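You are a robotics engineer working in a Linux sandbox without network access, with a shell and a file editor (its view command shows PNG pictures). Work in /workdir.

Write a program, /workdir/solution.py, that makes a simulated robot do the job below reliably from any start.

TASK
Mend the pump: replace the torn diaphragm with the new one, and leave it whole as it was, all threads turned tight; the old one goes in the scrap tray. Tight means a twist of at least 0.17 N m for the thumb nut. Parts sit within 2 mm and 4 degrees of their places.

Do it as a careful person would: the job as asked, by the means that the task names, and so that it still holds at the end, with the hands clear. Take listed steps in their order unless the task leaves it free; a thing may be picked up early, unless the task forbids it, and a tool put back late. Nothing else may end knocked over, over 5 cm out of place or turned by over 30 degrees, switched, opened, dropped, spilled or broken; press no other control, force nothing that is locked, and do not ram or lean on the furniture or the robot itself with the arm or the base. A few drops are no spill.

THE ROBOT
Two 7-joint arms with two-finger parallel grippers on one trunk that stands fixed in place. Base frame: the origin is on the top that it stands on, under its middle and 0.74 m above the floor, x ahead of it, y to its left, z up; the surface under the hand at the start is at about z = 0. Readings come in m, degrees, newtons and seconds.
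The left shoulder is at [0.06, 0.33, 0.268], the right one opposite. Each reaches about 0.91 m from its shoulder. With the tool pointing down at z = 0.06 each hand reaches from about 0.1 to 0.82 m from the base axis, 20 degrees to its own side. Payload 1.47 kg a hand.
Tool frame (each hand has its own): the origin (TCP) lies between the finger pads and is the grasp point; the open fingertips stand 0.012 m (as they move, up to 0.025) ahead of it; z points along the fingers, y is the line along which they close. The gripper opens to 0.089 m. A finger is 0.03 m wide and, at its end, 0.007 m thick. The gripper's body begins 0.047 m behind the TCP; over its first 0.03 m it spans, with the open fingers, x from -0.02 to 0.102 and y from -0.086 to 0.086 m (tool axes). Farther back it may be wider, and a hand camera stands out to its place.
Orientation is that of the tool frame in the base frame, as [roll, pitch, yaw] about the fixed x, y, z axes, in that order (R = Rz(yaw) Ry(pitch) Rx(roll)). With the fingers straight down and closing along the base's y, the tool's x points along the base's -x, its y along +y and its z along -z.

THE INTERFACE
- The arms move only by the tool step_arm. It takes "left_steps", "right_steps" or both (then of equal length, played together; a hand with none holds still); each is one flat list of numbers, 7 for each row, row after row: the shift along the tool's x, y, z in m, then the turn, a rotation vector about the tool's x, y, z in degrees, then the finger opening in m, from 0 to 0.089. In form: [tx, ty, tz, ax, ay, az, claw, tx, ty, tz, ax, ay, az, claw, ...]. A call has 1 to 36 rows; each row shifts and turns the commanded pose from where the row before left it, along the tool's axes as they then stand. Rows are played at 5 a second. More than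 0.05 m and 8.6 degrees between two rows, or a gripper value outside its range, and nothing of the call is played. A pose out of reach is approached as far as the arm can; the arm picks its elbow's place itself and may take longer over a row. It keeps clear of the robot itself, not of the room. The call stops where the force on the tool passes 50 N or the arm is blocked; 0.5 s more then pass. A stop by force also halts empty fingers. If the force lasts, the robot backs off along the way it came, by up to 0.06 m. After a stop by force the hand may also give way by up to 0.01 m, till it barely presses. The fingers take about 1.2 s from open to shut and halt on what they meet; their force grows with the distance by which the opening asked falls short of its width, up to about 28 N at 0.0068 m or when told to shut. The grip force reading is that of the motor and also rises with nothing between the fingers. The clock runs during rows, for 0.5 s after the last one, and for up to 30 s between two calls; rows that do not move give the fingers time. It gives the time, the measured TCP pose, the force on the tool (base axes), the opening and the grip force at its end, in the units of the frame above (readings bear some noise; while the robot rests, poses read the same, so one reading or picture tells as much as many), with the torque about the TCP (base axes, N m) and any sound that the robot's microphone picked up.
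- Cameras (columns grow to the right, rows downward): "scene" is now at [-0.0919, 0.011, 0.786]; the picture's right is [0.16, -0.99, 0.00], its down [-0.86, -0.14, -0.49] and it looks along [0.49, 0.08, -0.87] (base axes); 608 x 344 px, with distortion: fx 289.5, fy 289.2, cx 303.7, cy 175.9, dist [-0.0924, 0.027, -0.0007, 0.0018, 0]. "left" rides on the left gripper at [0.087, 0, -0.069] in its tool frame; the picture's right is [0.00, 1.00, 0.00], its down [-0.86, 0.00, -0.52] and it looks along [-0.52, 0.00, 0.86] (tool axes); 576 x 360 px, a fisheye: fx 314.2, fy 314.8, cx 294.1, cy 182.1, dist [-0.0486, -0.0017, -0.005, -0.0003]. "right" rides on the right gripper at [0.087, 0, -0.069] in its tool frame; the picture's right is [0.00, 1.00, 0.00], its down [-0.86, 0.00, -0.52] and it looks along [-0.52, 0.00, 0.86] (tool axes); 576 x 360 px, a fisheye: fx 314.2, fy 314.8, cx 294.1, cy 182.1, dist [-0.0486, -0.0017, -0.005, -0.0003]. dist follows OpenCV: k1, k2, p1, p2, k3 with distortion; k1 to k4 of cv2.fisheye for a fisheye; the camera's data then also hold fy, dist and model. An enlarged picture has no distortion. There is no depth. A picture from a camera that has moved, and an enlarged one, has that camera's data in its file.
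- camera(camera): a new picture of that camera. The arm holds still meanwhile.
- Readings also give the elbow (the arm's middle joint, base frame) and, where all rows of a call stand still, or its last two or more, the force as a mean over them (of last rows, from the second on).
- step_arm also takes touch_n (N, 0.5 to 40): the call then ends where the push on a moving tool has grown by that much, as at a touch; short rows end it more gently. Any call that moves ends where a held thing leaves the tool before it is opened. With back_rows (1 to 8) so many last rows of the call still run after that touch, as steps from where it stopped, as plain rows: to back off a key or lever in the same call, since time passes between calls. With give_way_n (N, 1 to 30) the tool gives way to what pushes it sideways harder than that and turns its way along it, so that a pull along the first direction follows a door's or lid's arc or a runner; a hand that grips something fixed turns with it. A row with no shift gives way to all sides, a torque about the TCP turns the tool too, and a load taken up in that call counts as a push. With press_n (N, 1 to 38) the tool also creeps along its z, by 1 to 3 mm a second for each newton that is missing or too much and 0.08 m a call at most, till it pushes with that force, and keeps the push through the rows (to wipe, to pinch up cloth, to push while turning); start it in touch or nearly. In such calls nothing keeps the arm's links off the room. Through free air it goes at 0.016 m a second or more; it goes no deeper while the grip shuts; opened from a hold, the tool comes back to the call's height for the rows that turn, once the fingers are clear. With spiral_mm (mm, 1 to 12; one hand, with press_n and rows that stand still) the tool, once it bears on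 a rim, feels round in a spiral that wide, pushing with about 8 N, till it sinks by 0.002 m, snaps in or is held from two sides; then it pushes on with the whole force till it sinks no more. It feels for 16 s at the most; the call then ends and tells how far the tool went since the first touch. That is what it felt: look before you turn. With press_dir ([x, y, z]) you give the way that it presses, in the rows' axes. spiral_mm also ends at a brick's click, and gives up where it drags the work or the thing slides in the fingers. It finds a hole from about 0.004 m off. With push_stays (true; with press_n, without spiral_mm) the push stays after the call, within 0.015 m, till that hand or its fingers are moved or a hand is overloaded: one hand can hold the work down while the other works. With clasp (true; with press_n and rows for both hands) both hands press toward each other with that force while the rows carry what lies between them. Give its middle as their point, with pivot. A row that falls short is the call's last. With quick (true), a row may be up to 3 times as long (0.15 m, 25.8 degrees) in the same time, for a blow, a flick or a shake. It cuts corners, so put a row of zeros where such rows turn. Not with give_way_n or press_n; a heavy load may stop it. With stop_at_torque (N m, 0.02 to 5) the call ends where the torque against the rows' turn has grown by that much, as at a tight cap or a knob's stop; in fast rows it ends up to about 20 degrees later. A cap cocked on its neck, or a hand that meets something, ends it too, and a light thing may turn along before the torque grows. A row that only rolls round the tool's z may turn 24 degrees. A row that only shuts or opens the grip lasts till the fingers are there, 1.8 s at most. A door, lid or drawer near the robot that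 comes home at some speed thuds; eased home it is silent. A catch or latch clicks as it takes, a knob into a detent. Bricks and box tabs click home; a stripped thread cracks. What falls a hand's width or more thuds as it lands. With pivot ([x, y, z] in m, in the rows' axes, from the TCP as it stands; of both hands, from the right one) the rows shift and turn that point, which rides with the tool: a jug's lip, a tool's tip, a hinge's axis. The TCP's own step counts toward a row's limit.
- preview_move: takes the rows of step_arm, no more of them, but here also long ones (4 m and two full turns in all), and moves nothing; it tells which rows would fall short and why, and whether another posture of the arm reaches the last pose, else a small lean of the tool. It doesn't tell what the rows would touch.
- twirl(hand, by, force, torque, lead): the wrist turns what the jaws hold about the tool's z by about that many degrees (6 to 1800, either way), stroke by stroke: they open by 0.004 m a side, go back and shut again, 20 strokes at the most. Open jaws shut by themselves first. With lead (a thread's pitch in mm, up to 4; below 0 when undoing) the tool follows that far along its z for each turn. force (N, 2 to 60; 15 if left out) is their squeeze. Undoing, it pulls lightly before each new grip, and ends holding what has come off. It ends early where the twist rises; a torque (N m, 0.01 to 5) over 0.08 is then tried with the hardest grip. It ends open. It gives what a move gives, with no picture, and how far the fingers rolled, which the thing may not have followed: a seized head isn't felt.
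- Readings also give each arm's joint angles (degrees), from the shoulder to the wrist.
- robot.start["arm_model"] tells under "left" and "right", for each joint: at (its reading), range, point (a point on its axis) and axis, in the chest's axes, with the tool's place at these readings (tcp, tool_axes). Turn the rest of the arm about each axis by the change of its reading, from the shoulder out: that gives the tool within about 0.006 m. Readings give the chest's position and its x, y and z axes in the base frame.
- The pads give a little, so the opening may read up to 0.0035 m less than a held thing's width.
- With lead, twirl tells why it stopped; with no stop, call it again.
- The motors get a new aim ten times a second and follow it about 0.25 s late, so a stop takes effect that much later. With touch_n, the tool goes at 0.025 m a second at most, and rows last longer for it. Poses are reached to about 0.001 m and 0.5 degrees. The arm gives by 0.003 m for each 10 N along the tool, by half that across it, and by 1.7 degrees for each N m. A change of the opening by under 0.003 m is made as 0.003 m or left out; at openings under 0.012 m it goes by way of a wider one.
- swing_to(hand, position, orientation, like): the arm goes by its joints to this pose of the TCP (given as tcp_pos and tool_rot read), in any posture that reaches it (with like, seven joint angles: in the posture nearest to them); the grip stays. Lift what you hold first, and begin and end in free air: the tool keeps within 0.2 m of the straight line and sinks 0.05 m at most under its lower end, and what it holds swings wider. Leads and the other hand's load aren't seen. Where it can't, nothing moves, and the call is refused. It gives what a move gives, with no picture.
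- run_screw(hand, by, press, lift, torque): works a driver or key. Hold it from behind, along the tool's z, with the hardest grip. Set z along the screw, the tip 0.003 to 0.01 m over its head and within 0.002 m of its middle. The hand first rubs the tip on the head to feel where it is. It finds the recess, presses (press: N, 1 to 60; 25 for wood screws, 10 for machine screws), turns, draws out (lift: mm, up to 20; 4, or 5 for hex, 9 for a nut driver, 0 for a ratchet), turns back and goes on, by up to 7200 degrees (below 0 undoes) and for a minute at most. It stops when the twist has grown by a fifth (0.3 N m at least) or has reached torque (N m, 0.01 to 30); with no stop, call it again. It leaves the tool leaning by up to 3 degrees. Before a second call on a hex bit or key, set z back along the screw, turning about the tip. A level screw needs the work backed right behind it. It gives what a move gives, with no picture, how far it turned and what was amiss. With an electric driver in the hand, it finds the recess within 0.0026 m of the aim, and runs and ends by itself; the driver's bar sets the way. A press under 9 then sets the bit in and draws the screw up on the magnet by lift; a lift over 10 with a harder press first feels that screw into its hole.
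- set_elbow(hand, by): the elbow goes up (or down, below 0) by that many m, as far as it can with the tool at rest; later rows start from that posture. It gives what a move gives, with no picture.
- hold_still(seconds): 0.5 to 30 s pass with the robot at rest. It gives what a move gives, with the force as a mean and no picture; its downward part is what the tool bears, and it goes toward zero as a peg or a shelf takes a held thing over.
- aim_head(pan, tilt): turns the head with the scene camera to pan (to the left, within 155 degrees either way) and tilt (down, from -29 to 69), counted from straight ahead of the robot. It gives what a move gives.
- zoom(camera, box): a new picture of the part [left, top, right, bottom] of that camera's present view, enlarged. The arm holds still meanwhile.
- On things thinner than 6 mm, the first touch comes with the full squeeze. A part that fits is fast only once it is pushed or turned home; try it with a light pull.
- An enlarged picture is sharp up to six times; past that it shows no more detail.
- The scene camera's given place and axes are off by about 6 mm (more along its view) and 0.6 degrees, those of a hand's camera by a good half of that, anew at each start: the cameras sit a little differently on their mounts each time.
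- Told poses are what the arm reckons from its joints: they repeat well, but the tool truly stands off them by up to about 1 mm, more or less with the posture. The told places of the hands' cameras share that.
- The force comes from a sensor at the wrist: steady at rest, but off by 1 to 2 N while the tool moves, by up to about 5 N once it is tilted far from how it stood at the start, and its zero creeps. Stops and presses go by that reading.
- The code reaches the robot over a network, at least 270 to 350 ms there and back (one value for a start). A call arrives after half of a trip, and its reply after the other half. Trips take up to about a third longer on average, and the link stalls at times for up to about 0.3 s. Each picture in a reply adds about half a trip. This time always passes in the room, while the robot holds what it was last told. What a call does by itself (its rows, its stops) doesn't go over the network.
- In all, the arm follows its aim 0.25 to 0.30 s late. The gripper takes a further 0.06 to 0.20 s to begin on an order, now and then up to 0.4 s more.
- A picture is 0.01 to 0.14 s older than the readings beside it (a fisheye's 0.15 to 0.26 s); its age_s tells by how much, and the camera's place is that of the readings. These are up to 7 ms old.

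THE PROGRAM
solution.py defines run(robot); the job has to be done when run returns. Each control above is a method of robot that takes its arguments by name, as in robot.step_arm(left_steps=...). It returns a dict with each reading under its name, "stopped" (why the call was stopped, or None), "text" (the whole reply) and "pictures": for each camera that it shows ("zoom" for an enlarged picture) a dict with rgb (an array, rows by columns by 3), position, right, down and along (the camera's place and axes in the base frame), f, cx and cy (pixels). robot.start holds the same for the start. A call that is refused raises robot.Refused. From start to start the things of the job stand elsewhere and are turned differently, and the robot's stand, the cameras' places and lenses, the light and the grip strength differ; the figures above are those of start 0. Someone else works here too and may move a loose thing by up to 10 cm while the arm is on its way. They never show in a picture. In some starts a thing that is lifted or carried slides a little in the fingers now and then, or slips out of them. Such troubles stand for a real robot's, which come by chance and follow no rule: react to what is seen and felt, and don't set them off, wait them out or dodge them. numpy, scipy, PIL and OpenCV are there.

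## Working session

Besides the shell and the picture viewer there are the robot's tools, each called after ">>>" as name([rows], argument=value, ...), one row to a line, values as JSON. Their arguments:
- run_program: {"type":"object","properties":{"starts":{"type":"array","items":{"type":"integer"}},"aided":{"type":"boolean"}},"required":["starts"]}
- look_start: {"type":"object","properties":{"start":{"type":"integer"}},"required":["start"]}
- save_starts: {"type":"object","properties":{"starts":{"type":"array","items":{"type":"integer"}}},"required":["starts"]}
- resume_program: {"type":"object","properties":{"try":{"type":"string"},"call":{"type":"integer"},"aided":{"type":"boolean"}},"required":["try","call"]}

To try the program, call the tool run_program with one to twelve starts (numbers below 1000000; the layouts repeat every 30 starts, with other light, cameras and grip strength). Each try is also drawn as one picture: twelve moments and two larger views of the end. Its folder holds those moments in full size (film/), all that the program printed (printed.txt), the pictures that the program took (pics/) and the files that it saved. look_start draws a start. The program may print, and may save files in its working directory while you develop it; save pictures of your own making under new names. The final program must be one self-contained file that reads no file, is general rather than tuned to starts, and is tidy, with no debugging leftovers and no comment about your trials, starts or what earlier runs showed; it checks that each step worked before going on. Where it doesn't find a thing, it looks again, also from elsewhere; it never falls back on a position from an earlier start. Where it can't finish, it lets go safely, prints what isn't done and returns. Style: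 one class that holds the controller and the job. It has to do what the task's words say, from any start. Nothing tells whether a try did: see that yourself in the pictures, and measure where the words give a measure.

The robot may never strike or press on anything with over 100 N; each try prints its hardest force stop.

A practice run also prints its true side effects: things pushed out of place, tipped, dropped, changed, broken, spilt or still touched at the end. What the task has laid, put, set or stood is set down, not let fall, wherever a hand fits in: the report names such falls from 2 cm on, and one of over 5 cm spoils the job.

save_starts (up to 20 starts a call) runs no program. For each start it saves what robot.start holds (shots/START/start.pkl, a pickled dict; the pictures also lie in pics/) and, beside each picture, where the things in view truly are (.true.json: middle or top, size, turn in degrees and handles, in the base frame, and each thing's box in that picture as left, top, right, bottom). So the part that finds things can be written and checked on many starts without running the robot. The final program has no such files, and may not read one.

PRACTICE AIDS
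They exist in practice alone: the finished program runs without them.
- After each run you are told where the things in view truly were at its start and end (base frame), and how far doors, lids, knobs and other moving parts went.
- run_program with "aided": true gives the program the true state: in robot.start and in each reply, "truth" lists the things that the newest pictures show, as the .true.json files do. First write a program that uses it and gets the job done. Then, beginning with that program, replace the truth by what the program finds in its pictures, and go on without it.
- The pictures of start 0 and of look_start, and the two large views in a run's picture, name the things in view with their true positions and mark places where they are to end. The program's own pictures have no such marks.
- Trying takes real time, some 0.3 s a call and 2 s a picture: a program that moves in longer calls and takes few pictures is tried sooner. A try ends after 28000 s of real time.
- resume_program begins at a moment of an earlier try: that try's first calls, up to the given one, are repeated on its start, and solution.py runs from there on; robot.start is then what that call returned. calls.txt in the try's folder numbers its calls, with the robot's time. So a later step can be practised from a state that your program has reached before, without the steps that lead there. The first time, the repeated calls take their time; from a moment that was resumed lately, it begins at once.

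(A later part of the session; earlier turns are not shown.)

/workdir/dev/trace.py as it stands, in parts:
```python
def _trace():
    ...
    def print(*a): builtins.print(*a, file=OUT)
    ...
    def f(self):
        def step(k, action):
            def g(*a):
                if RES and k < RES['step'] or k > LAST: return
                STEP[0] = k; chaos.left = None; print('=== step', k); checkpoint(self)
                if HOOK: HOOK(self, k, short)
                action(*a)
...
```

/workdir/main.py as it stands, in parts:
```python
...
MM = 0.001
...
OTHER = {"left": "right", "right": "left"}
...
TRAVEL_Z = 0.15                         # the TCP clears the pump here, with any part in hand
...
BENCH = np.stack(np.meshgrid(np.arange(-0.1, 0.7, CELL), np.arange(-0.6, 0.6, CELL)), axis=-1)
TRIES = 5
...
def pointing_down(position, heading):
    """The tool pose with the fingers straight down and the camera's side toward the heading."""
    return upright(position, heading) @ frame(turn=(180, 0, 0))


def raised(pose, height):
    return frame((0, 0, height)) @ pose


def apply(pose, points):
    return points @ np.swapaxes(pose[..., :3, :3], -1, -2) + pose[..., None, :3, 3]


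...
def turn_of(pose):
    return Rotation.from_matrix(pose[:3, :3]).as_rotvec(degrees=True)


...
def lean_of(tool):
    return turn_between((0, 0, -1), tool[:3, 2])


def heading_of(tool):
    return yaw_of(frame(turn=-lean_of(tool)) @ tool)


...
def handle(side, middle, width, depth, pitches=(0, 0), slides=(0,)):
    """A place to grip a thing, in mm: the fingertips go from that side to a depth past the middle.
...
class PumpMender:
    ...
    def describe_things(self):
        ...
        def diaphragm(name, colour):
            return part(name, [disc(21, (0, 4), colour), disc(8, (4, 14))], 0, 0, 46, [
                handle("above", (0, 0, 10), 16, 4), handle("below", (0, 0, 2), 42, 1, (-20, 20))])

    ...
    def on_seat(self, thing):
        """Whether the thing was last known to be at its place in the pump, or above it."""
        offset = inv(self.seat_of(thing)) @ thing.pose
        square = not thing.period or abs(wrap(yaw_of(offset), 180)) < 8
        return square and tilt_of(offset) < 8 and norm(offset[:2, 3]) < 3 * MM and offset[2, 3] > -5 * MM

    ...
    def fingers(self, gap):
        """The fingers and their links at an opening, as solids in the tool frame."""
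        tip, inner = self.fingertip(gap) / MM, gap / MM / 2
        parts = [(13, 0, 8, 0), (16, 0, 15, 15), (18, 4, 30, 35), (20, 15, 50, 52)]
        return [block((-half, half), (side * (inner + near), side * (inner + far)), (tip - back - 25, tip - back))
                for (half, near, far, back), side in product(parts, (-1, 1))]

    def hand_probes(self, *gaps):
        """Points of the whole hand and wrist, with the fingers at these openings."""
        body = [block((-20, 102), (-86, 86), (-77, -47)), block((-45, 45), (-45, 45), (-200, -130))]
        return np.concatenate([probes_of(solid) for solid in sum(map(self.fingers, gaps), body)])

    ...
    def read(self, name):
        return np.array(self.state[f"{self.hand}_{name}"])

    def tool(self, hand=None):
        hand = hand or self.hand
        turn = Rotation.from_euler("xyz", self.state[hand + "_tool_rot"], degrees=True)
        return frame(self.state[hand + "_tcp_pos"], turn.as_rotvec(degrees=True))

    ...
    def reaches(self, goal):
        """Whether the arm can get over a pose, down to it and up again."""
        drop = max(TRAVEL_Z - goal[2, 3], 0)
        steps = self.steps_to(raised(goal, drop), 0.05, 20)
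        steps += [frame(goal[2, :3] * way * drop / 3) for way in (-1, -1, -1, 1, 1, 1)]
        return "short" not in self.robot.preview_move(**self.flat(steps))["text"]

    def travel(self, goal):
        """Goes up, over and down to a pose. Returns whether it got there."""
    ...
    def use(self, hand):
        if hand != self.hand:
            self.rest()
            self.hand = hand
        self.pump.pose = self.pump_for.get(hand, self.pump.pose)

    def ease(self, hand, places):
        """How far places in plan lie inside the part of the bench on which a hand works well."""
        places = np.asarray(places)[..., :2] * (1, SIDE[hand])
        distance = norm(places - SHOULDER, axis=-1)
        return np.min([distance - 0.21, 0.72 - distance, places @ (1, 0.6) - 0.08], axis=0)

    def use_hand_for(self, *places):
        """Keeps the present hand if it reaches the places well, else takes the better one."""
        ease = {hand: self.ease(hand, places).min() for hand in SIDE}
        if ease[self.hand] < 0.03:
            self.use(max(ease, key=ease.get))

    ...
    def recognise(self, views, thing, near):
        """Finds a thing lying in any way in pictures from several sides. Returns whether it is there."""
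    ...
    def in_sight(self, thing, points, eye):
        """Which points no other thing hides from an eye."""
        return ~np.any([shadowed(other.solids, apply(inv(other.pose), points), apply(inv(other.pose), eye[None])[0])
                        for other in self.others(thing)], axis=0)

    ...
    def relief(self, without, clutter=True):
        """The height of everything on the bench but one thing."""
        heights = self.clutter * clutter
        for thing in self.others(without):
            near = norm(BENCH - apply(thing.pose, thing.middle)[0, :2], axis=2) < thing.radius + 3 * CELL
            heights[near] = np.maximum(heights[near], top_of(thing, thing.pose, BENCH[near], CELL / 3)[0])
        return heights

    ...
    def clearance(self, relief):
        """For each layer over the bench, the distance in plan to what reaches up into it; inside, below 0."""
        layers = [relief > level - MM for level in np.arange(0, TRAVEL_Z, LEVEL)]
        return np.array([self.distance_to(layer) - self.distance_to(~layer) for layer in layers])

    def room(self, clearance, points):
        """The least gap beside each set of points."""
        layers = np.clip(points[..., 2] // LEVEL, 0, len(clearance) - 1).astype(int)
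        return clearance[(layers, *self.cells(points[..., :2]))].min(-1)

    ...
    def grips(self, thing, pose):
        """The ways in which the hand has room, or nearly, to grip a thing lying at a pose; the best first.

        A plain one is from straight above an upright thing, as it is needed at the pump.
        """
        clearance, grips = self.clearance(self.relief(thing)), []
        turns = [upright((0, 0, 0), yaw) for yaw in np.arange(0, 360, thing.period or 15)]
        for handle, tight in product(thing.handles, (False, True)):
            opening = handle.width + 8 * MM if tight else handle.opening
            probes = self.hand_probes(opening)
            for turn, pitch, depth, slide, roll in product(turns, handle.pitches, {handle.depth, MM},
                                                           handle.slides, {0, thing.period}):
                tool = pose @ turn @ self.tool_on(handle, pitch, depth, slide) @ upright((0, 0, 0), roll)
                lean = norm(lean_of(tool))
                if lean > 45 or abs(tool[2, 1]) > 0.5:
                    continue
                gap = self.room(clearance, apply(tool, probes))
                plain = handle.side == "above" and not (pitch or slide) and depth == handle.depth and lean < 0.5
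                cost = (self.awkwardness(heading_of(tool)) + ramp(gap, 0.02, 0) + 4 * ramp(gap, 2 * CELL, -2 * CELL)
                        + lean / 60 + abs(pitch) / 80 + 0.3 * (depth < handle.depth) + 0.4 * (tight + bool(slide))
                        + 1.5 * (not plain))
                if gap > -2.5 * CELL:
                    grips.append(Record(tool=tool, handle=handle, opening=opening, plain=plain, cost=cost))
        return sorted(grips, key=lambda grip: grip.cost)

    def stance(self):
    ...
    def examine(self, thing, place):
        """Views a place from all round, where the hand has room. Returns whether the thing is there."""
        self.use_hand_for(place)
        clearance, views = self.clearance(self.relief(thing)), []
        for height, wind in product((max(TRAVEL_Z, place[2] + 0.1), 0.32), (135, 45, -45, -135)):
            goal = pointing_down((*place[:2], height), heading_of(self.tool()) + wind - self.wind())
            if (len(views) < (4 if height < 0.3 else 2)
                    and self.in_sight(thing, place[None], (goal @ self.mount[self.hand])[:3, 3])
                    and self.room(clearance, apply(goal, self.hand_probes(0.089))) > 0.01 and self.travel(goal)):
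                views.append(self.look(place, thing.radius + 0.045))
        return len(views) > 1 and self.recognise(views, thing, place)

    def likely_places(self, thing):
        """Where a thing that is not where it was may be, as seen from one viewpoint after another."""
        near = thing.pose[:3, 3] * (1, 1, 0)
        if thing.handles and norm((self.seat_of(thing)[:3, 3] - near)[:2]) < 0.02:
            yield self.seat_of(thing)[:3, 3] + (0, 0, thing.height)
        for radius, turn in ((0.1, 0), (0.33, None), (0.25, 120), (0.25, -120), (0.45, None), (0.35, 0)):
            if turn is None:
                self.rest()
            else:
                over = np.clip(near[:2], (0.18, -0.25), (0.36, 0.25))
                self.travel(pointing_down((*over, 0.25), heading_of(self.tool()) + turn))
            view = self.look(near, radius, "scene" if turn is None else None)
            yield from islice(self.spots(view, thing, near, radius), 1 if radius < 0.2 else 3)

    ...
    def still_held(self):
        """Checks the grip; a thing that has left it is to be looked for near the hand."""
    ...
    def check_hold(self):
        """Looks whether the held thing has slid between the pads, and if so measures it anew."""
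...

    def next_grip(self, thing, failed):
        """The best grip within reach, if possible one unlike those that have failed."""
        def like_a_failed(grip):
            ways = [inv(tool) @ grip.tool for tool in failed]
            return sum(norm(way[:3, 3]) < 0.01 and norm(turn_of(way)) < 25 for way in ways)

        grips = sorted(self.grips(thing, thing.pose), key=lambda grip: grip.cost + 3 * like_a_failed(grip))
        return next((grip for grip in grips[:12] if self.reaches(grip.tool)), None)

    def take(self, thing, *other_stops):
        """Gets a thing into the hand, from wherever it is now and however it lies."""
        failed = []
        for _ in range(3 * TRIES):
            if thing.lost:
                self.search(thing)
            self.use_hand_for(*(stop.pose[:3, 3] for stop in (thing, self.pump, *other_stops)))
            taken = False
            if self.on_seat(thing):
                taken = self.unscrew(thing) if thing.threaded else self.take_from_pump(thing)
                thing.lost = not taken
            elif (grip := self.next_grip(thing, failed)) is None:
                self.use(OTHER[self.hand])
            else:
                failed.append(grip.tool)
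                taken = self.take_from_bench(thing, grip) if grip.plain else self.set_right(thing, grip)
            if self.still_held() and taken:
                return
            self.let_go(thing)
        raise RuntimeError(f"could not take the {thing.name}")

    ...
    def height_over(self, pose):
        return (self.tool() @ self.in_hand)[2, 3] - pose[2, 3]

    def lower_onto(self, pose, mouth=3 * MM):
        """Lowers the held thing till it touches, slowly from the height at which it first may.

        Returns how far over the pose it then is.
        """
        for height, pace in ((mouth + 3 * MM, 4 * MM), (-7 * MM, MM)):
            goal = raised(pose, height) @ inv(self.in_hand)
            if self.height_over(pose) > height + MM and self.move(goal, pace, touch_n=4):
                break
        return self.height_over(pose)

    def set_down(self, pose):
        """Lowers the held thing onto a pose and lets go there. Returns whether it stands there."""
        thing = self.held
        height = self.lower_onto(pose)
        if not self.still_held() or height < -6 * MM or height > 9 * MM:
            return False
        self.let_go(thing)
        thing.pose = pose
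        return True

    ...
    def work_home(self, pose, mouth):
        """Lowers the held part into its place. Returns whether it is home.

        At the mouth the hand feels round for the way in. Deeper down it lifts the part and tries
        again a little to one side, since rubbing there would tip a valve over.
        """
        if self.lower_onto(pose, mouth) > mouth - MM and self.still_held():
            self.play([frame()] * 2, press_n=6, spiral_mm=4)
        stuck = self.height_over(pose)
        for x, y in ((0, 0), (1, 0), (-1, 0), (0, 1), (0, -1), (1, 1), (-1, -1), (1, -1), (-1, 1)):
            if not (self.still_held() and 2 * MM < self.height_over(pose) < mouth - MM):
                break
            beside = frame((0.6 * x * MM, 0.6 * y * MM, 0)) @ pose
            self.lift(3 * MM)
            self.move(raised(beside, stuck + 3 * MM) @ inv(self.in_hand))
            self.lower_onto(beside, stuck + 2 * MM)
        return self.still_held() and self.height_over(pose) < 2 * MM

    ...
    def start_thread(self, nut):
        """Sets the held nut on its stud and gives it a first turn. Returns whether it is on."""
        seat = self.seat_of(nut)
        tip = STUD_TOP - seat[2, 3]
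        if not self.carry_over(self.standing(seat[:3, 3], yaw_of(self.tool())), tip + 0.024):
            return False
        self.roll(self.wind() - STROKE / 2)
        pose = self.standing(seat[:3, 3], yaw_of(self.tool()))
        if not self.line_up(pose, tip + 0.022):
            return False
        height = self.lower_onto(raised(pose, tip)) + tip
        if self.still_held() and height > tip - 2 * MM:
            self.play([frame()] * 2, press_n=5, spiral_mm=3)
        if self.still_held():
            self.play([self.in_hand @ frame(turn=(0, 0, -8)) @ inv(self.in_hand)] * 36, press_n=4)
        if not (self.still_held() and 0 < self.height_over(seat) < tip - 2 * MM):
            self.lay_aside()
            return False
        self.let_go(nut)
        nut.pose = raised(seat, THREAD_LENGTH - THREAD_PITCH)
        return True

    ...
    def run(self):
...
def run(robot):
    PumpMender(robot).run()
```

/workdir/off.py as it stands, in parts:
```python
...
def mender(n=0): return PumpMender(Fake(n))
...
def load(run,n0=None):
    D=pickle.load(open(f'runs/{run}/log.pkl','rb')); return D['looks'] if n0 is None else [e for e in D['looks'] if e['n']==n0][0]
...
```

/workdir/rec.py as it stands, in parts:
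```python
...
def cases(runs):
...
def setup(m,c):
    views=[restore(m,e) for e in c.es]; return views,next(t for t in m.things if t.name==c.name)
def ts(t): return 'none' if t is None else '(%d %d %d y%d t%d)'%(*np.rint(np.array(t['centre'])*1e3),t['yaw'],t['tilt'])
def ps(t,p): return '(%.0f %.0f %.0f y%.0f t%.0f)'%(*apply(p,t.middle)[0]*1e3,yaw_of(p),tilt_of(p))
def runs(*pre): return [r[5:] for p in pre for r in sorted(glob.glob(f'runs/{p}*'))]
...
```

```bash
cd /workdir && echo "      80       120      160      200      240      280      320      360"; cat runs/028_start27/map.txt; grep preview runs/028_start27/trace.txt | sed -e 's/row [0-9, ]*(row [0-9]*//' -e 's/short by.*degrees//' | sort | uniq -c | sort -rn | head -20
```

```text
      80       120      160      200      240      280      320      360
l  40 .#..#... ..##.... ........ ........ ........ ........ ........ ........ 
l  70 .#.###.# .####... ........ ........ ........ ........ ........ ........ 
l 100 .#####.# ######.# ..##.... ........ ........ ........ ........ ........ 
l 130 ######.# ######.# .#.....# ........ ........ ........ ........ ........ 
l 160 ######## ######.# ######.# ........ ........ ........ ........ ........ 
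l 190 ######## ######## ######## ####...# ........ ........ ........ ........ 
l 220 ######## ######## ######## ######## ####...# ........ ........ ........ 
l 250 ######## ######## ######## ######## ######## ######## ######## ######## 
r  40 ....##.. .####.## ........ ........ ........ ........ ........ ........ 
r  70 .#.###.# .####.## ........ ........ ........ ........ ........ ........ 
r 100 .####### .####### .###...# ........ ........ ........ ........ ........ 
r 130 ######## .####### .#####.# .#.#.... ........ ........ ........ ........ 
r 160 ######## .####### .####### .#####.. .#.#.#.. ........ ........ ........ 
r 190 ######## ######## .####### .####### .###.#.. ..##.... ..#..... ....#... 
r 220 ######## ######## ######## .####### .####### .#####.. ..###.#. ..###.#. 
r 250 ######## ######## ######## ######## .####### .####### .####### ........ 
    144    preview: right hand would fall short: : the arm would meet the other arm; ; no clear posture reaches the last pose from here)
    119    preview: left hand would fall short: : the arm would meet the robot's body; ; no clear posture reaches the last pose from here)
     78    preview: left hand would fall short: : the arm would meet the robot's body; ; another posture of the arm reaches the last pose)
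     45    preview: left hand would fall short: : joint 2, 4 at its end (1 is at the shoulder); ; another posture of the arm reaches the last pose)
     31    preview: right hand would fall short: : the arm would meet the robot's body; ; another posture of the arm reaches the last pose)
     13    preview: right hand would fall short: : the arm would meet the other arm; ; no clear posture reaches the last pose from here; it does with 
     11    preview: right hand would fall short: : the arm would meet the other arm; ; no clear posture reaches the last pose from here; it does with the tool turned by [0.0,
     10    preview: right hand would fall short: : the arm would meet the other arm; ; no clear posture reaches the last pose from here; it does with the tool turned by [
      9    preview: right hand would fall short: : the arm would meet the other arm; ; no clear posture reaches the last pose from here; it does w
      7    preview: left hand would fall short: : the arm would meet the robot's body; ; no clear posture reaches the last pose from here; it does with the
      6    preview: right hand would fall short: : the arm would meet the robot's body; ; no clear posture reaches the last pose from here)
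      6    preview: right hand would fall short: : the arm would meet the other arm; ; another posture of the arm reaches the last pose)
      6    preview: left hand would fall short: : the arm would meet the robot's body; ; no clear posture reaches the last pose from here; it does with
      6    preview: left hand would fall short: : the arm would meet the robot's body; ; no clear posture reaches the last pose from here
      5    preview: right hand would fall short: : the arm would meet the robot's body; ; no clear posture reaches the last pose from here; it does wi
      5    preview: right hand would fall short: : the arm would meet the robot's body; ; no clear posture reaches the last pose from here; it does w
      5    preview: right hand would fall short: : the arm would meet the other arm; ; no clear posture reaches the last pose from here; it does with the tool turned by [11.0
      5    preview: right hand would fall short: : the arm would meet the other arm; ; no clear posture reaches the last pose from here; it does with the tool turned 
      5    preview: left hand would fall short: : the arm would meet the robot's body; ; no clear posture reaches the last pose from here; it does with 
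      4    preview: right hand would fall short: : the arm would meet the other arm; ; no clear posture reaches the last pose from here; it does with the tool turned by [15.0
```

```bash
cd /workdir && for s in 24 26 28 29 30 31 32; do echo "== $s"; awk '/=== step 6/{p=1} p' runs/027_start$s/trace.txt | grep -E "=== step|lower_onto [-0-9]|slid|check_hold (True|False)|hold in_hand|spiral|find .*valve " | sed -e 's/\[[0-9.]*s\]//' -e 's/^ *//' -e 's/in_hand //' -e 's/lower_onto/L/' -e 's/check_hold True/ch/' -e 's/.*spiral.*/SPIRAL/' | tr '\n' ' ' | sed 's/=== step/\n/g' | cut -c1-420; echo; done
```

```text
== 24

 6 hold (0.8 -0.0 31.9 y90.2 t179.9) c=0.55  ch (0.8 -0.0 31.9 y90.2 t179.9) a=0.55  L 3.1 mm  SPIRAL 
 7 find valve plate True (272.4 -149.4 0.0 y30.2 t0.0)  hold (-0.5 -0.2 25.6 y-90.0 t179.8) c=0.46  ch (-0.5 -0.2 25.6 y-90.0 t179.8) a=0.46  L -0.1 mm  
 8 find first valve True (247.6 -41.7 64.0 y0.0 t0.0)  find second valve True (247.5 -18.6 64.0 y0.0 t0.0)  hold (0.3 -0.1 25.5 y90.0 t179.9) c=0.56  ch (0.3 -0.1 25.5 y90.0 t179.9) a=0.56  L 0.1 mm  
 9 hold (0.2 -0.0 29.1 y93.2 t179.8) c=0.67  ch (0.2 -0.0 29.1 y93.2 t179.8) a=0.67  L -4.1 mm  
 10 hold (-0.6 0.0 29.3 y90.4 t179.7) c=0.66  ch (-0.6 0.0 29.3 y90.4 t179.7) a=0.66  L -4.0 mm  

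== 26

 6 hold (0.1 0.1 31.6 y-89.7 t180.0) c=0.51  ch (0.1 0.1 31.6 y-89.7 t180.0) a=0.51  L -0.5 mm  
 7 find valve plate True (259.6 147.5 0.0 y-0.3 t0.0)  hold (0.5 0.1 25.7 y-90.1 t179.7) c=0.39  ch (0.5 0.1 25.7 y-90.1 t179.7) a=0.39  L 0.0 mm  
 8 find first valve True (247.3 -91.3 64.0 y0.0 t0.0)  find second valve True (247.2 -68.2 64.0 y0.0 t0.0)  hold (-0.5 0.1 25.3 y-90.1 t179.4) c=0.58  ch (-0.5 0.1 25.3 y-90.1 t179.4) a=0.58  L 0.2 mm  
 9 hold (-0.4 0.0 29.0 y-94.3 t180.0) c=0.66  ch (-0.4 0.0 29.0 y-94.3 t180.0) a=0.66  L -4.3 mm  
 10 hold (-0.4 0.0 28.6 y-101.4 t179.9) c=0.71  ch (-0.4 0.0 28.6 y-101.4 t179.9) a=0.71  L -3.3 mm  

== 28

 6 hold (0.2 -0.1 31.7 y134.8 t179.8) c=0.57  ch (0.2 -0.1 31.7 y134.8 t179.8) a=0.57  L 0.3 mm  
 7 find valve plate True (178.1 -101.4 0.0 y0.1 t0.0)  hold (-0.8 -0.0 25.8 y89.8 t179.8) c=0.44  hold (-0.2 -0.1 30.2 y89.8 t177.3) c=0.56  ### The valve plate has slid in the fingers. ch (-0.2 -0.1 30.2 y89.8 t177.3) a=0.56  L 0.7 mm  
 8 find first valve True (297.7 -42.9 64.0 y0.0 t0.0)  find second valve True (298.0 -19.8 64.0 y0.0 t0.0)  hold (-0.3 -0.1 25.4 y90.1 t179.7) c=0.57  hold (-0.3 -0.1 30.3 y90.1 t179.7) c=0.67  ### The pump head has slid in the fingers. ch (-0.3 -0.1 30.3 y90.1 t179.7) a=0.67  L 0.3 mm  
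 9 hold (1.2 -0.0 28.4 y149.9 t179.8) c=0.64  hold (2.0 -0.1 30.8 y149.9 t179.7) c=0.74  ### The first thumb nut has slid in the fingers. ch (2.0 -0.1 30.8 y149.9 t179.7) a=0.74  L -3.2 mm  
 10 hold (-0.4 0.0 29.2 y97.7 t179.9) c=0.64  ch (-0.4 0.0 29.2 y97.7 t179.9) a=0.64  L -4.0 mm  

== 29

 6 hold (-0.5 0.0 31.4 y179.9 t179.7) c=0.56  ch (-0.5 0.0 31.4 y179.9 t179.7) a=0.56  L -0.2 mm  
 7 find valve plate True (334.6 237.9 0.0 y-0.1 t0.0)  hold (0.9 -0.1 25.2 y-90.0 t179.9) c=0.48  ch (0.9 -0.1 25.2 y-90.0 t179.9) a=0.48  L 0.2 mm  
 8 find first valve True (298.0 58.4 64.0 y0.0 t0.0)  find second valve True (297.8 82.2 64.0 y0.0 t0.0)  hold (-0.8 -0.1 25.4 y-90.0 t179.8) c=0.49  ch (-0.8 -0.1 25.4 y-90.0 t179.8) a=0.49  L -0.4 mm  
 9 hold (0.0 -0.1 29.2 y-149.2 t179.9) c=0.74  ch (0.0 -0.1 29.2 y-149.2 t179.9) a=0.74  L -4.0 mm  
 10 hold (0.3 0.0 28.4 y-105.6 t179.6) c=0.68  ch (0.3 0.0 28.4 y-105.6 t179.6) a=0.68  L -3.7 mm  

== 30

 6 hold (-0.4 0.2 31.4 y90.0 t179.9) c=0.56  ch (-0.4 0.2 31.4 y90.0 t179.9) a=0.56  L 2.9 mm  L -0.2 mm  
 7 find valve plate True (139.7 -63.8 0.0 y-149.9 t0.0)  hold (0.8 0.2 25.2 y89.9 t179.7) c=0.49  hold (1.1 0.2 30.1 y89.9 t179.4) c=0.58  ### The valve plate has slid in the fingers. ch (1.1 0.2 30.1 y89.9 t179.4) a=0.58  L 0.5 mm  
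 8 find first valve True (247.8 8.6 64.0 y0.0 t0.0)  find second valve True (248.1 31.6 64.0 y0.0 t0.0)  hold (0.3 0.2 24.8 y89.9 t179.4) c=0.60  hold (0.3 0.2 27.4 y89.9 t179.2) c=0.73  ### The pump head has slid in the fingers. ch (0.3 0.2 27.4 y89.9 t179.2) a=0.73  L 5.1 mm  L 5.5 mm  L 5.4 mm  L 5.4 mm  L 5.4 mm  L 5.3 mm  L 5.5 mm  L 5.4 mm  L 5.2 mm  L 5.1 mm  L 5.2 mm  find first valve True (248.1 8.5 64.0 y0.
 9 hold (-0.6 0.2 28.6 y91.9 t179.7) c=0.65  ch (-0.6 0.2 28.6 y91.9 t179.7) a=0.65  L -3.5 mm  
 10 hold (0.9 0.2 28.7 y86.0 t180.0) c=0.66  ch (0.9 0.2 28.7 y86.0 t180.0) a=0.66  L -3.7 mm  

== 31

 6 hold (-0.2 0.0 31.5 y90.0 t179.9) c=0.53  ch (-0.2 0.0 31.5 y90.0 t179.9) a=0.53  L 2.7 mm  L -0.4 mm  
 7 find valve plate True (177.9 66.4 0.0 y-0.0 t0.0)  hold (-0.7 0.1 25.8 y89.9 t179.8) c=0.48  ch (-0.7 0.1 25.8 y89.9 t179.8) a=0.48  L -0.1 mm  
 8 find first valve True (298.1 -41.2 64.0 y0.0 t0.0)  find second valve True (298.2 -17.9 64.0 y0.0 t0.0)  hold (-0.3 0.1 25.2 y89.8 t179.6) c=0.61  ch (-0.3 0.1 25.2 y89.8 t179.6) a=0.61  L -0.3 mm  
 9 hold (-0.0 0.1 28.5 y144.8 t179.8) c=0.65  ch (-0.0 0.1 28.5 y144.8 t179.8) a=0.65  L -3.7 mm  
 10 hold (-0.1 0.0 28.7 y97.5 t179.9) c=0.66  ch (-0.1 0.0 28.7 y97.5 t179.9) a=0.66  L -4.0 mm  

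== 32

 6 hold (-0.5 0.0 31.1 y90.0 t179.8) c=0.49  ch (-0.5 0.0 31.1 y90.0 t179.8) a=0.49  L 0.1 mm  
 7 find valve plate True (332.5 178.8 0.0 y60.5 t0.0)  hold (0.0 0.1 25.3 y89.7 t180.0) c=0.50  ch (0.0 0.1 25.3 y89.7 t180.0) a=0.50  L -0.0 mm  
 8 find first valve True (247.4 58.0 64.0 y0.0 t0.0)  find second valve True (247.0 81.1 64.0 y0.0 t0.0)  hold (-0.3 0.1 25.2 y90.0 t179.6) c=0.48  ch (-0.3 0.1 25.2 y90.0 t179.6) a=0.48  L 0.1 mm  
 9 hold (-1.0 0.1 28.7 y102.7 t179.6) c=0.63  ch (-1.0 0.1 28.7 y102.7 t179.6) a=0.63  L -3.9 mm  
 10 hold (0.6 0.1 28.8 y137.0 t179.6) c=0.72  ch (0.6 0.1 28.8 y137.0 t179.6) a=0.72  L -3.7 mm  
```

```bash
cd /workdir && awk '/=== step 7/{p=1} /=== step 9/{p=0} p' runs/027_start30/trace.txt | sed -e 's/STOP stopped in row \([0-9]*\).*/STOP \1/' -e 's/<put_in_pump//' | cut -c1-210 | awk 'NR<62 || NR>84'
```

```text
=== step 7
    checkpoint 196 step 7
      grips valve plate 140 above* (139.8 -64.2 25.4 y-60.0 t180.0) c=0.23 above* (139.8 -64.2 25.4 y-60.0 t180.0) c=0.23 [0.5s]
198  401.2 r travel<hover<take_from_bench (139.9 -63.9 149.4 y-60.2 t0.1) F[0.1, -0.3, -0.5] Tz-0.01 g74.4/0 w-100   
199  402.8 r travel<hover<take_from_bench (139.0 -64.5 58.3 y-60.0 t0.4) F[0.4, 0.0, -0.5] Tz0.01 g74.4/0 w-98   
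201 look take_from_bench<take<bring valve_pla(140 -64 10 y120 t0) pump_valv(145 -74 22 y120 t0) pump_valv(134 -54 22 y120 t0)
      home_in valve plate (139.8 -64.2 0.0 y30.0 t0.0) -> (139.7 -63.8 0.0 y30.1 t0.0) a=0.53 [0.1s]
      find valve plate True (139.7 -63.8 0.0 y-149.9 t0.0) [0.1s]
202  405.6 r reach_down<take_from_bench<take (140.2 -64.1 58.3 y-60.1 t0.3) F[0.3, 0.1, -0.5] Tz0.01 g74.4/0 w-98   
203  408.2 r reach_down<take_from_bench<take (139.7 -63.1 25.4 y-59.5 t0.3) F[0.4, 0.1, -0.5] Tz-0.01 g74.4/0 w-102 {'touch_n': 5}  
204  410.3 r jaws<grasp<take_from_bench (139.6 -63.2 25.2 y-59.6 t0.3) F[0.4, 0.1, -0.5] Tz-0.01 g54.0/27 w-101   
206 look take_from_bench<take<bring valve_pla(140 -64 10 y120 t0) pump_valv(146 -74 22 y120 t0) pump_valv(134 -54 22 y120 t0)
      home_in valve plate (139.7 -63.8 0.0 y-149.9 t0.0) -> (139.8 -63.9 0.0 y-149.5 t0.0) a=0.49 [0.0s]
      hold in_hand (0.8 0.2 25.2 y89.9 t179.7) c=0.49 [0.0s]
207  413.9 r travel<carry_over<line_up (139.3 -63.2 149.5 y-59.5 t0.0) F[0.5, -0.2, -1.4] Tz0.01 g54.0/27 w-102   
208  418.4 r travel<carry_over<line_up (249.0 19.2 150.8 y89.9 t0.4) F[0.4, -0.2, -1.4] Tz-0.01 g54.0/28 w33   
209  419.4 r travel<carry_over<line_up (247.2 19.4 137.5 y90.3 t0.5) F[0.1, 0.2, -1.0] Tz0.00 g54.0/28 w33   
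211 look check_hold<line_up new_diaph(247 20 53 y-72 t0) valve_pla(247 21 117 y-90 t0) pump_valv(247 33 129 y-90 t0) pump_valv(247 10 129 y-90 t0)
      hold in_hand (1.1 0.2 30.1 y89.9 t179.4) c=0.58 [0.0s]
### The valve plate has slid in the fingers.
      check_hold True in_hand (1.1 0.2 30.1 y89.9 t179.4) a=0.58 [0.2s]
212  422.3 r line_up<bring (248.0 18.1 141.9 y90.2 t0.5) F[0.3, 0.0, -1.3] Tz0.00 g54.0/27 w33   
213  423.7 r lower_onto<work_home (247.3 19.0 131.4 y90.2 t0.4) F[0.0, 0.1, -1.2] Tz0.00 g54.0/28 w32 {'touch_n': 4}  
214  431.8 r lower_onto<work_home (247.7 18.4 95.4 y89.8 t0.5) F[0.4, -0.3, -1.3] Tz-0.01 g54.0/28 w30 {'touch_n': 4}  
215  436.2 r lower_onto<work_home (248.0 18.8 80.6 y89.8 t0.4) F[0.0, 0.1, -0.1] Tz-0.02 g54.0/28 w28 {'touch_n': 4} STOP 19
      lower_onto 0.5 mm [0.0s]
216  437.6 r jaws<let_go (248.0 18.8 80.6 y89.8 t0.4) F[0.2, 0.1, -0.6] Tz-0.01 g73.6/0 w28   
217  439.2 r lift<seen_at (248.3 17.6 150.2 y89.7 t0.8) F[0.2, 0.0, -0.8] Tz-0.02 g73.6/0 w34   
219 look seen_at<bring new_diaph(247 20 53 y-72 t0) valve_pla(248 20 60 y-90 t0) pump_valv(248 32 72 y-90 t0) pump_valv(248 9 72 y-90 t0)
      home_in valve plate (247.8 19.8 50.0 y0.2 t0.0) -> (247.8 20.0 50.0 y-0.1 t0.0) a=0.63 [0.0s]
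=== step 8
    checkpoint 219 step 8
221 look check_valves<fit_head new_diaph(247 20 53 y-72 t0) valve_pla(248 20 60 y-90 t0) pump_valv(248 32 72 y-90 t0) pump_valv(248 9 72 y-90 t0)
      home_in first valve (247.9 8.3 64.0 y0.0 t0.0) -> (247.8 8.6 64.0 y0.0 t0.0) a=0.61 [0.0s]
      find first valve True (247.8 8.6 64.0 y0.0 t0.0) [0.0s]
      home_in second valve (247.8 31.3 64.0 y0.0 t0.0) -> (248.1 31.6 64.0 y0.0 t0.0) a=0.68 [0.0s]
      find second valve True (248.1 31.6 64.0 y0.0 t0.0) [0.0s]
      grips pump head 240 above* (379.8 -172.2 25.4 y120.2 t180.0) c=0.04 above* (379.8 -172.2 25.4 y120.2 t180.0) c=0.04 [0.5s]
223  446.2 r travel<hover<take_from_bench (381.1 -171.8 149.9 y120.7 t0.4) F[0.8, -0.2, -0.1] Tz-0.01 g73.6/0 w96   
224  447.8 r travel<hover<take_from_bench (379.5 -172.0 57.0 y120.0 t0.2) F[0.3, -0.3, -0.7] Tz0.00 g73.6/0 w93   
226 look take_from_bench<take<fit_head pump_head(380 -172 9 y-60 t0)
      home_in pump head (379.8 -172.2 0.0 y30.0 t0.0) -> (380.0 -172.3 0.0 y30.5 t0.0) a=0.68 [0.1s]
      find pump head True (380.0 -172.3 0.0 y30.5 t0.0) [0.1s]
227  450.6 r reach_down<take_from_bench<take (379.4 -172.0 57.6 y120.6 t0.2) F[0.4, -0.5, -0.3] Tz0.00 g73.6/0 w94   
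228  453.2 r reach_down<take_from_bench<take (380.4 -172.6 24.8 y120.5 t0.6) F[-0.2, -0.2, -0.5] Tz0.01 g73.6/0 w95 {'touch_n': 5}  
229  455.4 r jaws<grasp<take_from_bench (380.3 -172.7 24.8 y120.5 t0.6) F[-0.2, -0.1, -0.6] Tz0.01 g54.0/28 w95   
231 look take_from_bench<take<fit_head pump_head(380 -172 9 y-60 t0)
      home_in pump head (380.0 -172.3 0.0 y30.5 t0.0) -> (380.1 -172.2 0.0 y30.6 t0.0) a=0.60 [0.0s]
      hold in_hand (0.3 0.2 24.8 y89.9 t179.4) c=0.60 [0.0s]
232  459.1 r travel<carry_over<line_up (379.7 -172.0 150.8 y120.5 t0.6) F[0.4, -0.2, -1.1] Tz-0.01 g54.0/28 w96   
233  461.6 r travel<carry_over<line_up (248.2 20.4 148.2 y90.1 t0.5) F[0.2, -0.5, -1.3] Tz-0.01 g54.0/28 w33   
234  462.6 r travel<carry_over<line_up (247.8 18.8 136.9 y90.1 t0.5) F[0.4, -0.1, -1.1] Tz-0.01 g54.0/27 w33   
236 look check_hold<line_up new_diaph(247 20 53 y-72 t0) valve_pla(248 20 60 y-90 t0) pump_head(248 20 119 y-90 t0)
      hold in_hand (0.3 0.2 27.4 y89.9 t179.2) c=0.73 [0.0s]
### The pump head has slid in the fingers.
      check_hold True in_hand (0.3 0.2 27.4 y89.9 t179.2) a=0.73 [0.2s]
237  465.4 r line_up<fit_head (248.8 19.5 139.5 y90.1 t0.5) F[0.4, -0.3, -1.8] Tz-0.01 g54.0/27 w33   
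238  466.8 r lower_onto<work_home (247.7 19.6 127.6 y90.0 t0.5) F[0.1, -0.1, -1.4] Tz-0.01 g54.0/27 w32 {'touch_n': 4}  
239  473.6 r lower_onto<work_home (248.3 19.5 102.5 y90.1 t1.0) F[0.0, -0.5, 0.0] Tz-0.01 g54.0/27 w31 {'touch_n': 4} STOP 30
      lower_onto 5.1 mm [0.0s]
240  474.6 r lift<work_home (247.9 19.5 105.5 y90.1 t1.0) F[0.3, 0.1, -1.3] Tz-0.01 g54.0/26 w31   
258  498.2 r lift<work_home (248.0 19.7 105.7 y90.2 t0.5) F[0.6, 0.0, -1.2] Tz-0.01 g54.0/26 w31   
259  499.2 r work_home<fit_head (248.1 18.8 105.5 y90.1 t1.0) F[0.3, 0.1, -1.2] Tz-0.02 g54.0/26 w32   
260  501.2 r lower_onto<work_home (248.1 18.8 102.8 y90.1 t0.9) F[0.3, -0.4, -1.1] Tz-0.02 g54.0/26 w31 {'touch_n': 4} STOP 6
      lower_onto 5.4 mm [0.0s]
261  502.2 r lift<work_home (248.2 18.4 105.5 y90.1 t1.1) F[0.6, -0.1, -1.5] Tz-0.01 g54.0/27 w32   
262  503.2 r work_home<fit_head (248.3 18.6 105.4 y90.2 t0.5) F[0.4, -0.2, -1.5] Tz-0.01 g54.0/27 w31   
263  505.3 r lower_onto<work_home (248.7 19.9 102.6 y90.2 t0.8) F[0.3, -0.3, -0.5] Tz0.01 g54.0/27 w31 {'touch_n': 4} STOP 6
      lower_onto 5.2 mm [0.0s]
264  506.3 r lift<work_home (248.8 19.0 105.4 y90.2 t0.7) F[0.5, -0.1, -1.4] Tz-0.01 g54.0/26 w31   
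265  507.3 r work_home<fit_head (247.1 20.1 106.4 y89.7 t0.7) F[1.3, -0.3, -1.2] Tz0.03 g54.0/26 w30   
266  509.4 r lower_onto<work_home (247.4 20.2 102.5 y89.7 t0.8) F[0.7, -0.7, 0.0] Tz-0.01 g54.0/26 w30 {'touch_n': 4} STOP 7
      lower_onto 5.1 mm [0.0s]
267  511.4 r lift<lay_aside (246.6 20.3 149.9 y89.7 t0.7) F[0.6, 0.0, -1.6] Tz-0.01 g54.0/26 w33   
      free_place (223.8 151.8 0.0 y0.1 t0.0) [0.8s]
269  514.3 r travel<carry_over<put_on_bench (223.5 151.7 149.8 y90.2 t0.7) F[0.4, 0.1, -1.4] Tz-0.01 g54.0/27 w12   
270  515.7 r travel<carry_over<put_on_bench (223.6 150.5 66.8 y90.1 t0.6) F[0.4, -0.6, -1.3] Tz-0.01 g54.0/27 w8   
271  518.3 r lower_onto<set_down<put_on_bench (223.2 150.7 33.8 y90.1 t0.9) F[0.3, -0.2, -1.1] Tz-0.01 g54.0/26 w5 {'touch_n': 4}  
272  520.1 r lower_onto<set_down<put_on_bench (223.8 151.5 32.6 y90.0 t1.0) F[0.5, -0.8, -0.2] Tz-0.01 g54.0/26 w5 {'touch_n': 4} STOP 5
      lower_onto 5.2 mm [0.0s]
273  521.5 r jaws<let_go<set_down (223.8 151.5 32.5 y90.0 t1.0) F[0.5, -0.4, -0.7] Tz0.00 g74.4/0 w5   
274  523.1 r travel<check_valves<fit_head (224.3 150.7 150.9 y90.0 t1.0) F[0.3, -0.1, -0.8] Tz-0.01 g88.8/0 w13   
275  524.9 r travel<check_valves<fit_head (247.5 20.5 149.7 y90.1 t0.2) F[0.4, -0.1, -1.0] Tz-0.02 g88.8/0 w33   
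277 look check_valves<fit_head new_diaph(247 20 53 y-72 t0) valve_pla(248 20 60 y-90 t0) pump_valv(248 32 72 y-90 t0) pump_valv(248 9 72 y-90 t0)
      home_in first valve (247.9 8.3 64.0 y0.0 t0.0) -> (248.1 8.5 64.0 y0.0 t0.0) a=0.62 [0.0s]
      find first valve True (248.1 8.5 64.0 y0.0 t0.0) [0.0s]
      home_in second valve (248.7 31.3 64.0 y0.0 t0.0) -> (248.3 31.5 64.0 y0.0 t0.0) a=0.63 [0.0s]
      find second valve True (248.3 31.5 64.0 y0.0 t0.0) [0.0s]
      grips pump head 206 above* (223.8 151.8 25.4 y90.1 t180.0) c=0.00 above* (223.8 151.8 25.4 y90.1 t180.0) c=0.00 [0.5s]
279  529.6 r travel<hover<take_from_bench (223.8 152.0 150.2 y90.1 t0.2) F[0.3, -0.2, -0.8] Tz0.00 g74.0/0 w11   
280  531.5 r travel<hover<take_from_bench (223.5 152.1 57.2 y90.0 t0.4) F[0.4, 0.0, -0.9] Tz-0.02 g74.0/0 w6   
282 look take_from_bench<take<fit_head pump_head(224 152 9 y-90 t0)
      home_in pump head (223.8 151.8 0.0 y0.0 t0.0) -> (223.6 152.2 0.0 y0.2 t0.0) a=0.73 [0.1s]
      find pump head True (223.6 152.2 0.0 y0.2 t0.0) [0.1s]
283  534.4 r reach_down<take_from_bench<take (224.0 152.0 57.0 y90.1 t0.1) F[0.3, -0.1, -0.4] Tz-0.01 g74.0/0 w5   
284  536.8 r reach_down<take_from_bench<take (223.5 152.6 25.8 y90.1 t0.1) F[0.2, -0.1, -0.5] Tz0.00 g74.0/0 w3 {'touch_n': 5}  
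285  538.9 r jaws<grasp<take_from_bench (223.6 152.7 26.1 y90.5 t0.1) F[0.4, -0.7, -0.3] Tz-0.02 g54.0/27 w3   
287 look take_from_bench<take<fit_head pump_head(224 152 9 y-90 t0)
      home_in pump head (223.6 152.2 0.0 y0.2 t0.0) -> (223.7 151.8 0.0 y0.3 t0.0) a=0.66 [0.0s]
      hold in_hand (-0.8 0.1 26.1 y90.2 t179.9) c=0.66 [0.0s]
288  542.5 r travel<carry_over<line_up (223.3 152.3 150.0 y90.5 t0.1) F[0.2, -0.1, -1.6] Tz0.00 g54.0/28 w11   
289  544.3 r travel<carry_over<line_up (248.1 21.0 149.3 y90.5 t0.1) F[0.5, -0.3, -1.3] Tz-0.01 g54.0/28 w33   
290  545.2 r travel<carry_over<line_up (247.9 20.3 138.1 y90.0 t0.1) F[0.6, -0.2, -1.4] Tz0.00 g54.0/27 w32   
292 look check_hold<line_up new_diaph(247 20 53 y-72 t0) valve_pla(248 20 60 y-90 t0) pump_head(248 20 121 y-90 t0) pump_valv(248 32 72 y-90 t0)
      check_hold True in_hand (-0.8 0.1 26.1 y90.2 t179.9) a=0.66 [0.1s]
293  548.0 r line_up<fit_head (248.0 20.3 138.1 y90.5 t0.1) F[0.7, 0.0, -1.3] Tz-0.01 g54.0/28 w33   
294  549.4 r lower_onto<work_home (248.2 21.1 126.9 y90.5 t0.1) F[0.5, -0.2, -1.2] Tz-0.01 g54.0/28 w32 {'touch_n': 4}  
295  557.0 r lower_onto<work_home (248.4 21.0 95.9 y90.5 t0.1) F[0.7, -0.7, -0.4] Tz-0.01 g54.0/28 w29 {'touch_n': 4} STOP 34
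      lower_onto -0.2 mm [0.0s]
296  558.4 r jaws<let_go (248.5 21.1 95.9 y90.5 t0.1) F[0.8, -0.3, -0.6] Tz-0.01 g73.6/0 w29   
297  559.8 r lift<seen_at (247.8 21.0 150.2 y90.5 t0.1) F[0.5, -0.2, -0.8] Tz0.00 g73.6/0 w33   
299 look seen_at<fit_head new_diaph(247 20 53 y-72 t0) valve_pla(248 21 60 y-90 t0) pump_head(249 21 79 y-90 t0)
      home_in pump head (248.2 20.0 70.0 y0.2 t0.0) -> (248.7 20.5 70.0 y0.4 t0.0) a=0.67 [0.0s]
```

```bash
cd /workdir && cp main.py main_v5.py && cat > edit3.py <<'E'
s=open('main.py').read()
def rep(a,b):
    global s
    assert s.count(a)==1,(s.count(a),a)
    s=s.replace(a,b)
rep('''                handle("above", (0, 0, 10), 16, 4), handle("below", (0, 0, 2), 42, 1, (-20, 20))])''',
'''                handle("above", (0, 0, 10), 16, 4), handle("above", (0, 0, 11), 16, 1, (-20, 20)),
                handle("below", (0, 0, 2), 42, 1, (-20, 20))])''')
rep('''                plain = handle.side == "above" and not (pitch or slide) and depth == handle.depth and lean < 0.5''',
'''                plain = handle is thing.handles[0] and not (pitch or slide) and depth == handle.depth and lean < 0.5''')
rep('''        clearance, views = self.clearance(self.relief(thing)), []
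        for height, wind in product((max(TRAVEL_Z, place[2] + 0.1), 0.32), (135, 45, -45, -135)):
            goal = pointing_down((*place[:2], height), heading_of(self.tool()) + wind - self.wind())
            if (len(views) < (4 if height < 0.3 else 2)
                    and self.in_sight(thing, place[None], (goal @ self.mount[self.hand])[:3, 3])
                    and self.room(clearance, apply(goal, self.hand_probes(0.089))) > 0.01 and self.travel(goal)):
''','''        clearance, over, views = self.clearance(self.relief(thing)), self.workable_near(place), []
        for height, wind in product((max(TRAVEL_Z, place[2] + 0.1), 0.32), (135, 45, -45, -135)):
            goal = pointing_down((*over, height), heading_of(self.tool()) + wind - self.wind())
            camera = goal @ self.mount[self.hand]
            x, y, depth = apply(inv(camera), place[None])[0]
            if (len(views) < (4 if height < 0.3 else 2) and abs(x) < 0.8 * depth and abs(y) < 0.45 * depth
                    and self.in_sight(thing, place[None], camera[:3, 3])
                    and self.room(clearance, apply(goal, self.hand_probes(0.089))) > 0.01 and self.travel(goal)):
''')
rep('''    def use_hand_for(self, *places):''','''    def workable_near(self, place):
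        workable = BENCH[self.ease(self.hand, BENCH) > 0]
        return workable[norm(workable - place[:2], axis=1).argmin()]

    def use_hand_for(self, *places):''')
rep('''                over = np.clip(near[:2], (0.18, -0.25), (0.36, 0.25))
''','''                over = self.workable_near(np.clip(near[:2], (0.18, -0.25), (0.36, 0.25)))
''')
a=s.index('    def next_grip('); b=s.index('    def take(self')
s=s[:a]+'''    def choose_grip(self, thing, failed):
        """The best grip that either hand reaches, if possible one unlike those that have failed."""
        def alike(grip, tools):
            ways = [inv(tool) @ grip.tool for tool in tools]
            return sum(norm(way[:3, 3]) < 0.01 and norm(turn_of(way)) < 18 for way in ways)

        for leeway, hand in product((1.4, np.inf), (self.hand, OTHER[self.hand])):
            self.use(hand)
            grips, too_far = self.grips(thing, thing.pose), []
            for grip in grips:
                grip.cost += 3 * alike(grip, failed)
            grips.sort(key=lambda grip: grip.cost)
            for grip in grips:
                if len(too_far) < 8 * TRIES and grip.cost < grips[0].cost + leeway and not alike(grip, too_far):
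                    if self.reaches(grip.tool):
                        return grip
                    too_far.append(grip.tool)
        raise RuntimeError(f"no hand can get at the {thing.name}")

'''+s[b:]
rep('''            taken = False
            if self.on_seat(thing):''','''            if self.on_seat(thing):''')
rep('''            elif (grip := self.next_grip(thing, failed)) is None:
                self.use(OTHER[self.hand])
            else:
''','''            else:
                grip = self.choose_grip(thing, failed)
''')
rep('''    def set_down(self, pose):''','''    def stuck_above(self, pose, height):
        """Whether the held thing has stopped higher than that, and not just slid down in the fingers."""
        return (self.still_held() and self.height_over(pose) > height
                and self.check_hold() and self.height_over(pose) > height)

    def set_down(self, pose):''')
rep('''        if self.lower_onto(pose, mouth) > mouth - MM and self.still_held():
''','''        self.lower_onto(pose, mouth)
        if self.stuck_above(pose, 2 * MM) and self.height_over(pose) > mouth - MM:
''')
rep('''        height = self.lower_onto(raised(pose, tip)) + tip
        if self.still_held() and height > tip - 2 * MM:
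''','''        self.lower_onto(raised(pose, tip))
        if self.stuck_above(pose, tip - 2 * MM):
''')
rep('''        return sorted(grips, key=lambda grip: grip.cost)
''','''        return sorted(grips, key=lambda grip: grip.cost)
''')
open('main.py','w').write(s)
E
python edit3.py && cat > g1.py <<'E'
from rec import *
m=mender()
for c in cases(runs('024')):
    if f'{c.run[9:]}:{c.n}' not in sys.argv[1:]: continue
    views,thing=setup(m,c); m.clutter=pickle.load(open(f'runs/{c.run}/log.pkl','rb'))['clutter']
    for t in m.things: t.lost=t.name in c.es[-1].get('lost',())
    ok=m.recognise(views,thing,c.near); print(c.run,c.n,c.name,ts(c.truth),ok,ps(thing,thing.pose))
    m.hand=c.es[-1]['hand']
    for g in m.grips(thing,thing.pose)[:40:5]: print('   ',g.handle.side,g.plain,(g.tool[:3,3]*1e3).round(),'head %.0f'%heading_of(g.tool),'lean',lean_of(g.tool).round(),'open %.0f'%(g.opening*1e3),'c %.2f'%g.cost)
E
python - <<'E'
import sys; sys.path.insert(0,'/workdir')
import os; os.chdir('/workdir')
from rec import *
for c in cases(runs('024')): print(c.run[9:],c.n,c.name,len(c.es),(c.near*1e3).round(),ts(c.truth),c.was)
E
```

```text
16 177 torn diaphragm 4 [215.  18.   7.] none False
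16 192 torn diaphragm 2 [389. 108.  11.] none False
16 204 torn diaphragm 4 [305. 183.   7.] none False
16 216 torn diaphragm 4 [359. 105.  11.] none False
16 238 torn diaphragm 3 [317. 402.   7.] none True
17 177 valve plate 4 [ 251. -117.   60.] (247 -130 60 y-90 t0) True
17 217 torn diaphragm 4 [ 212. -198.    7.] none False
17 245 torn diaphragm 4 [ 170. -150.    7.] none False
18 145 pump head 2 [353.  81.   9.] (352 79 9 y-15 t180) True
18 184 pump head 2 [362. 117.   9.] (356 114 9 y-120 t0) False
18 196 pump head 2 [377. 135.   9.] (356 114 9 y-120 t0) True
18 280 new diaphragm 4 [ 212. -162.    7.] (212 -153 7 y26 t0) False
18 301 new diaphragm 4 [ 191. -153.    7.] (212 -153 7 y26 t0) True
18 408 first thumb nut 4 [ 272. -108.    8.] (270 -108 8 y-35 t0) False
18 425 first thumb nut 4 [272. 159.  23.] (273 162 8 y-52 t0) False
18 437 first thumb nut 4 [158.  99.  12.] none False
18 448 first thumb nut 2 [170.   3.  12.] none True
19 134 second thumb nut 2 [278. 138.   8.] (279 137 8 y107 t180) True
19 176 second thumb nut 4 [248. 126.   8.] (248 128 8 y69 t0) True
19 215 pump head 2 [293. -21.  13.] none False
19 238 pump head 2 [287.  60.  13.] (269 52 97 y-84 t90) True
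20 95 first thumb nut 4 [ 272. -207.   28.] none False
20 106 first thumb nut 2 [ 296. -318.    8.] (299 -328 8 y-81 t180) True
20 138 first thumb nut 4 [155. -63.   8.] none True
20 180 first thumb nut 4 [299.  27.   8.] (298 29 8 y-112 t0) True
20 283 valve plate 4 [ 320. -165.   10.] (325 -162 12 y-86 t4) True
21 139 second thumb nut 4 [254.  27.  96.] (253 27 96 y118 t0) True
21 181 pump head 3 [263.  63.  13.] (248 19 79 y-90 t0) False
21 198 pump head 4 [251.  15.  89.] (248 19 79 y-90 t0) True
21 250 torn diaphragm 4 [251. 123.   7.] (251 122 7 y-140 t0) True
21 308 new diaphragm 4 [ 194. -144.    7.] (192 -151 7 y6 t0) True
21 356 valve plate 2 [ 359. -126.   10.] (361 -127 10 y-5 t0) True
21 399 first valve 4 [248.  12.  88.] (247 10 74 y-136 t44) False
21 414 first valve 2 [215.   6.  12.] (247 10 74 y-136 t44) False
22 140 second thumb nut 4 [299.  75.   8.] (298 78 8 y31 t0) True
22 184 pump head 4 [209.  63.   9.] (206 75 9 y-77 t180) True
22 225 pump head 2 [395. 111.   9.] (394 114 9 y-90 t0) True
22 330 valve plate 3 [ 230. -168.   10.] (237 -167 10 y-119 t0) True
22 373 first valve 4 [ 305. -117.    8.] (304 -115 7 y-164 t90) True
22 402 first valve 4 [ 308. -132.    8.] none True
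23 136 second thumb nut 3 [296. -81.  11.] (300 -42 96 y-129 t180) False
23 153 second thumb nut 4 [299. -42.  96.] (300 -42 96 y-129 t180) True
23 195 second thumb nut 4 [287.  78.   8.] (287 78 8 y113 t0) True
23 258 torn diaphragm 2 [377. -84.  11.] (392 -98 9 y107 t7) True
23 282 torn diaphragm 2 [176.  30.   7.] (178 29 7 y107 t0) True
```

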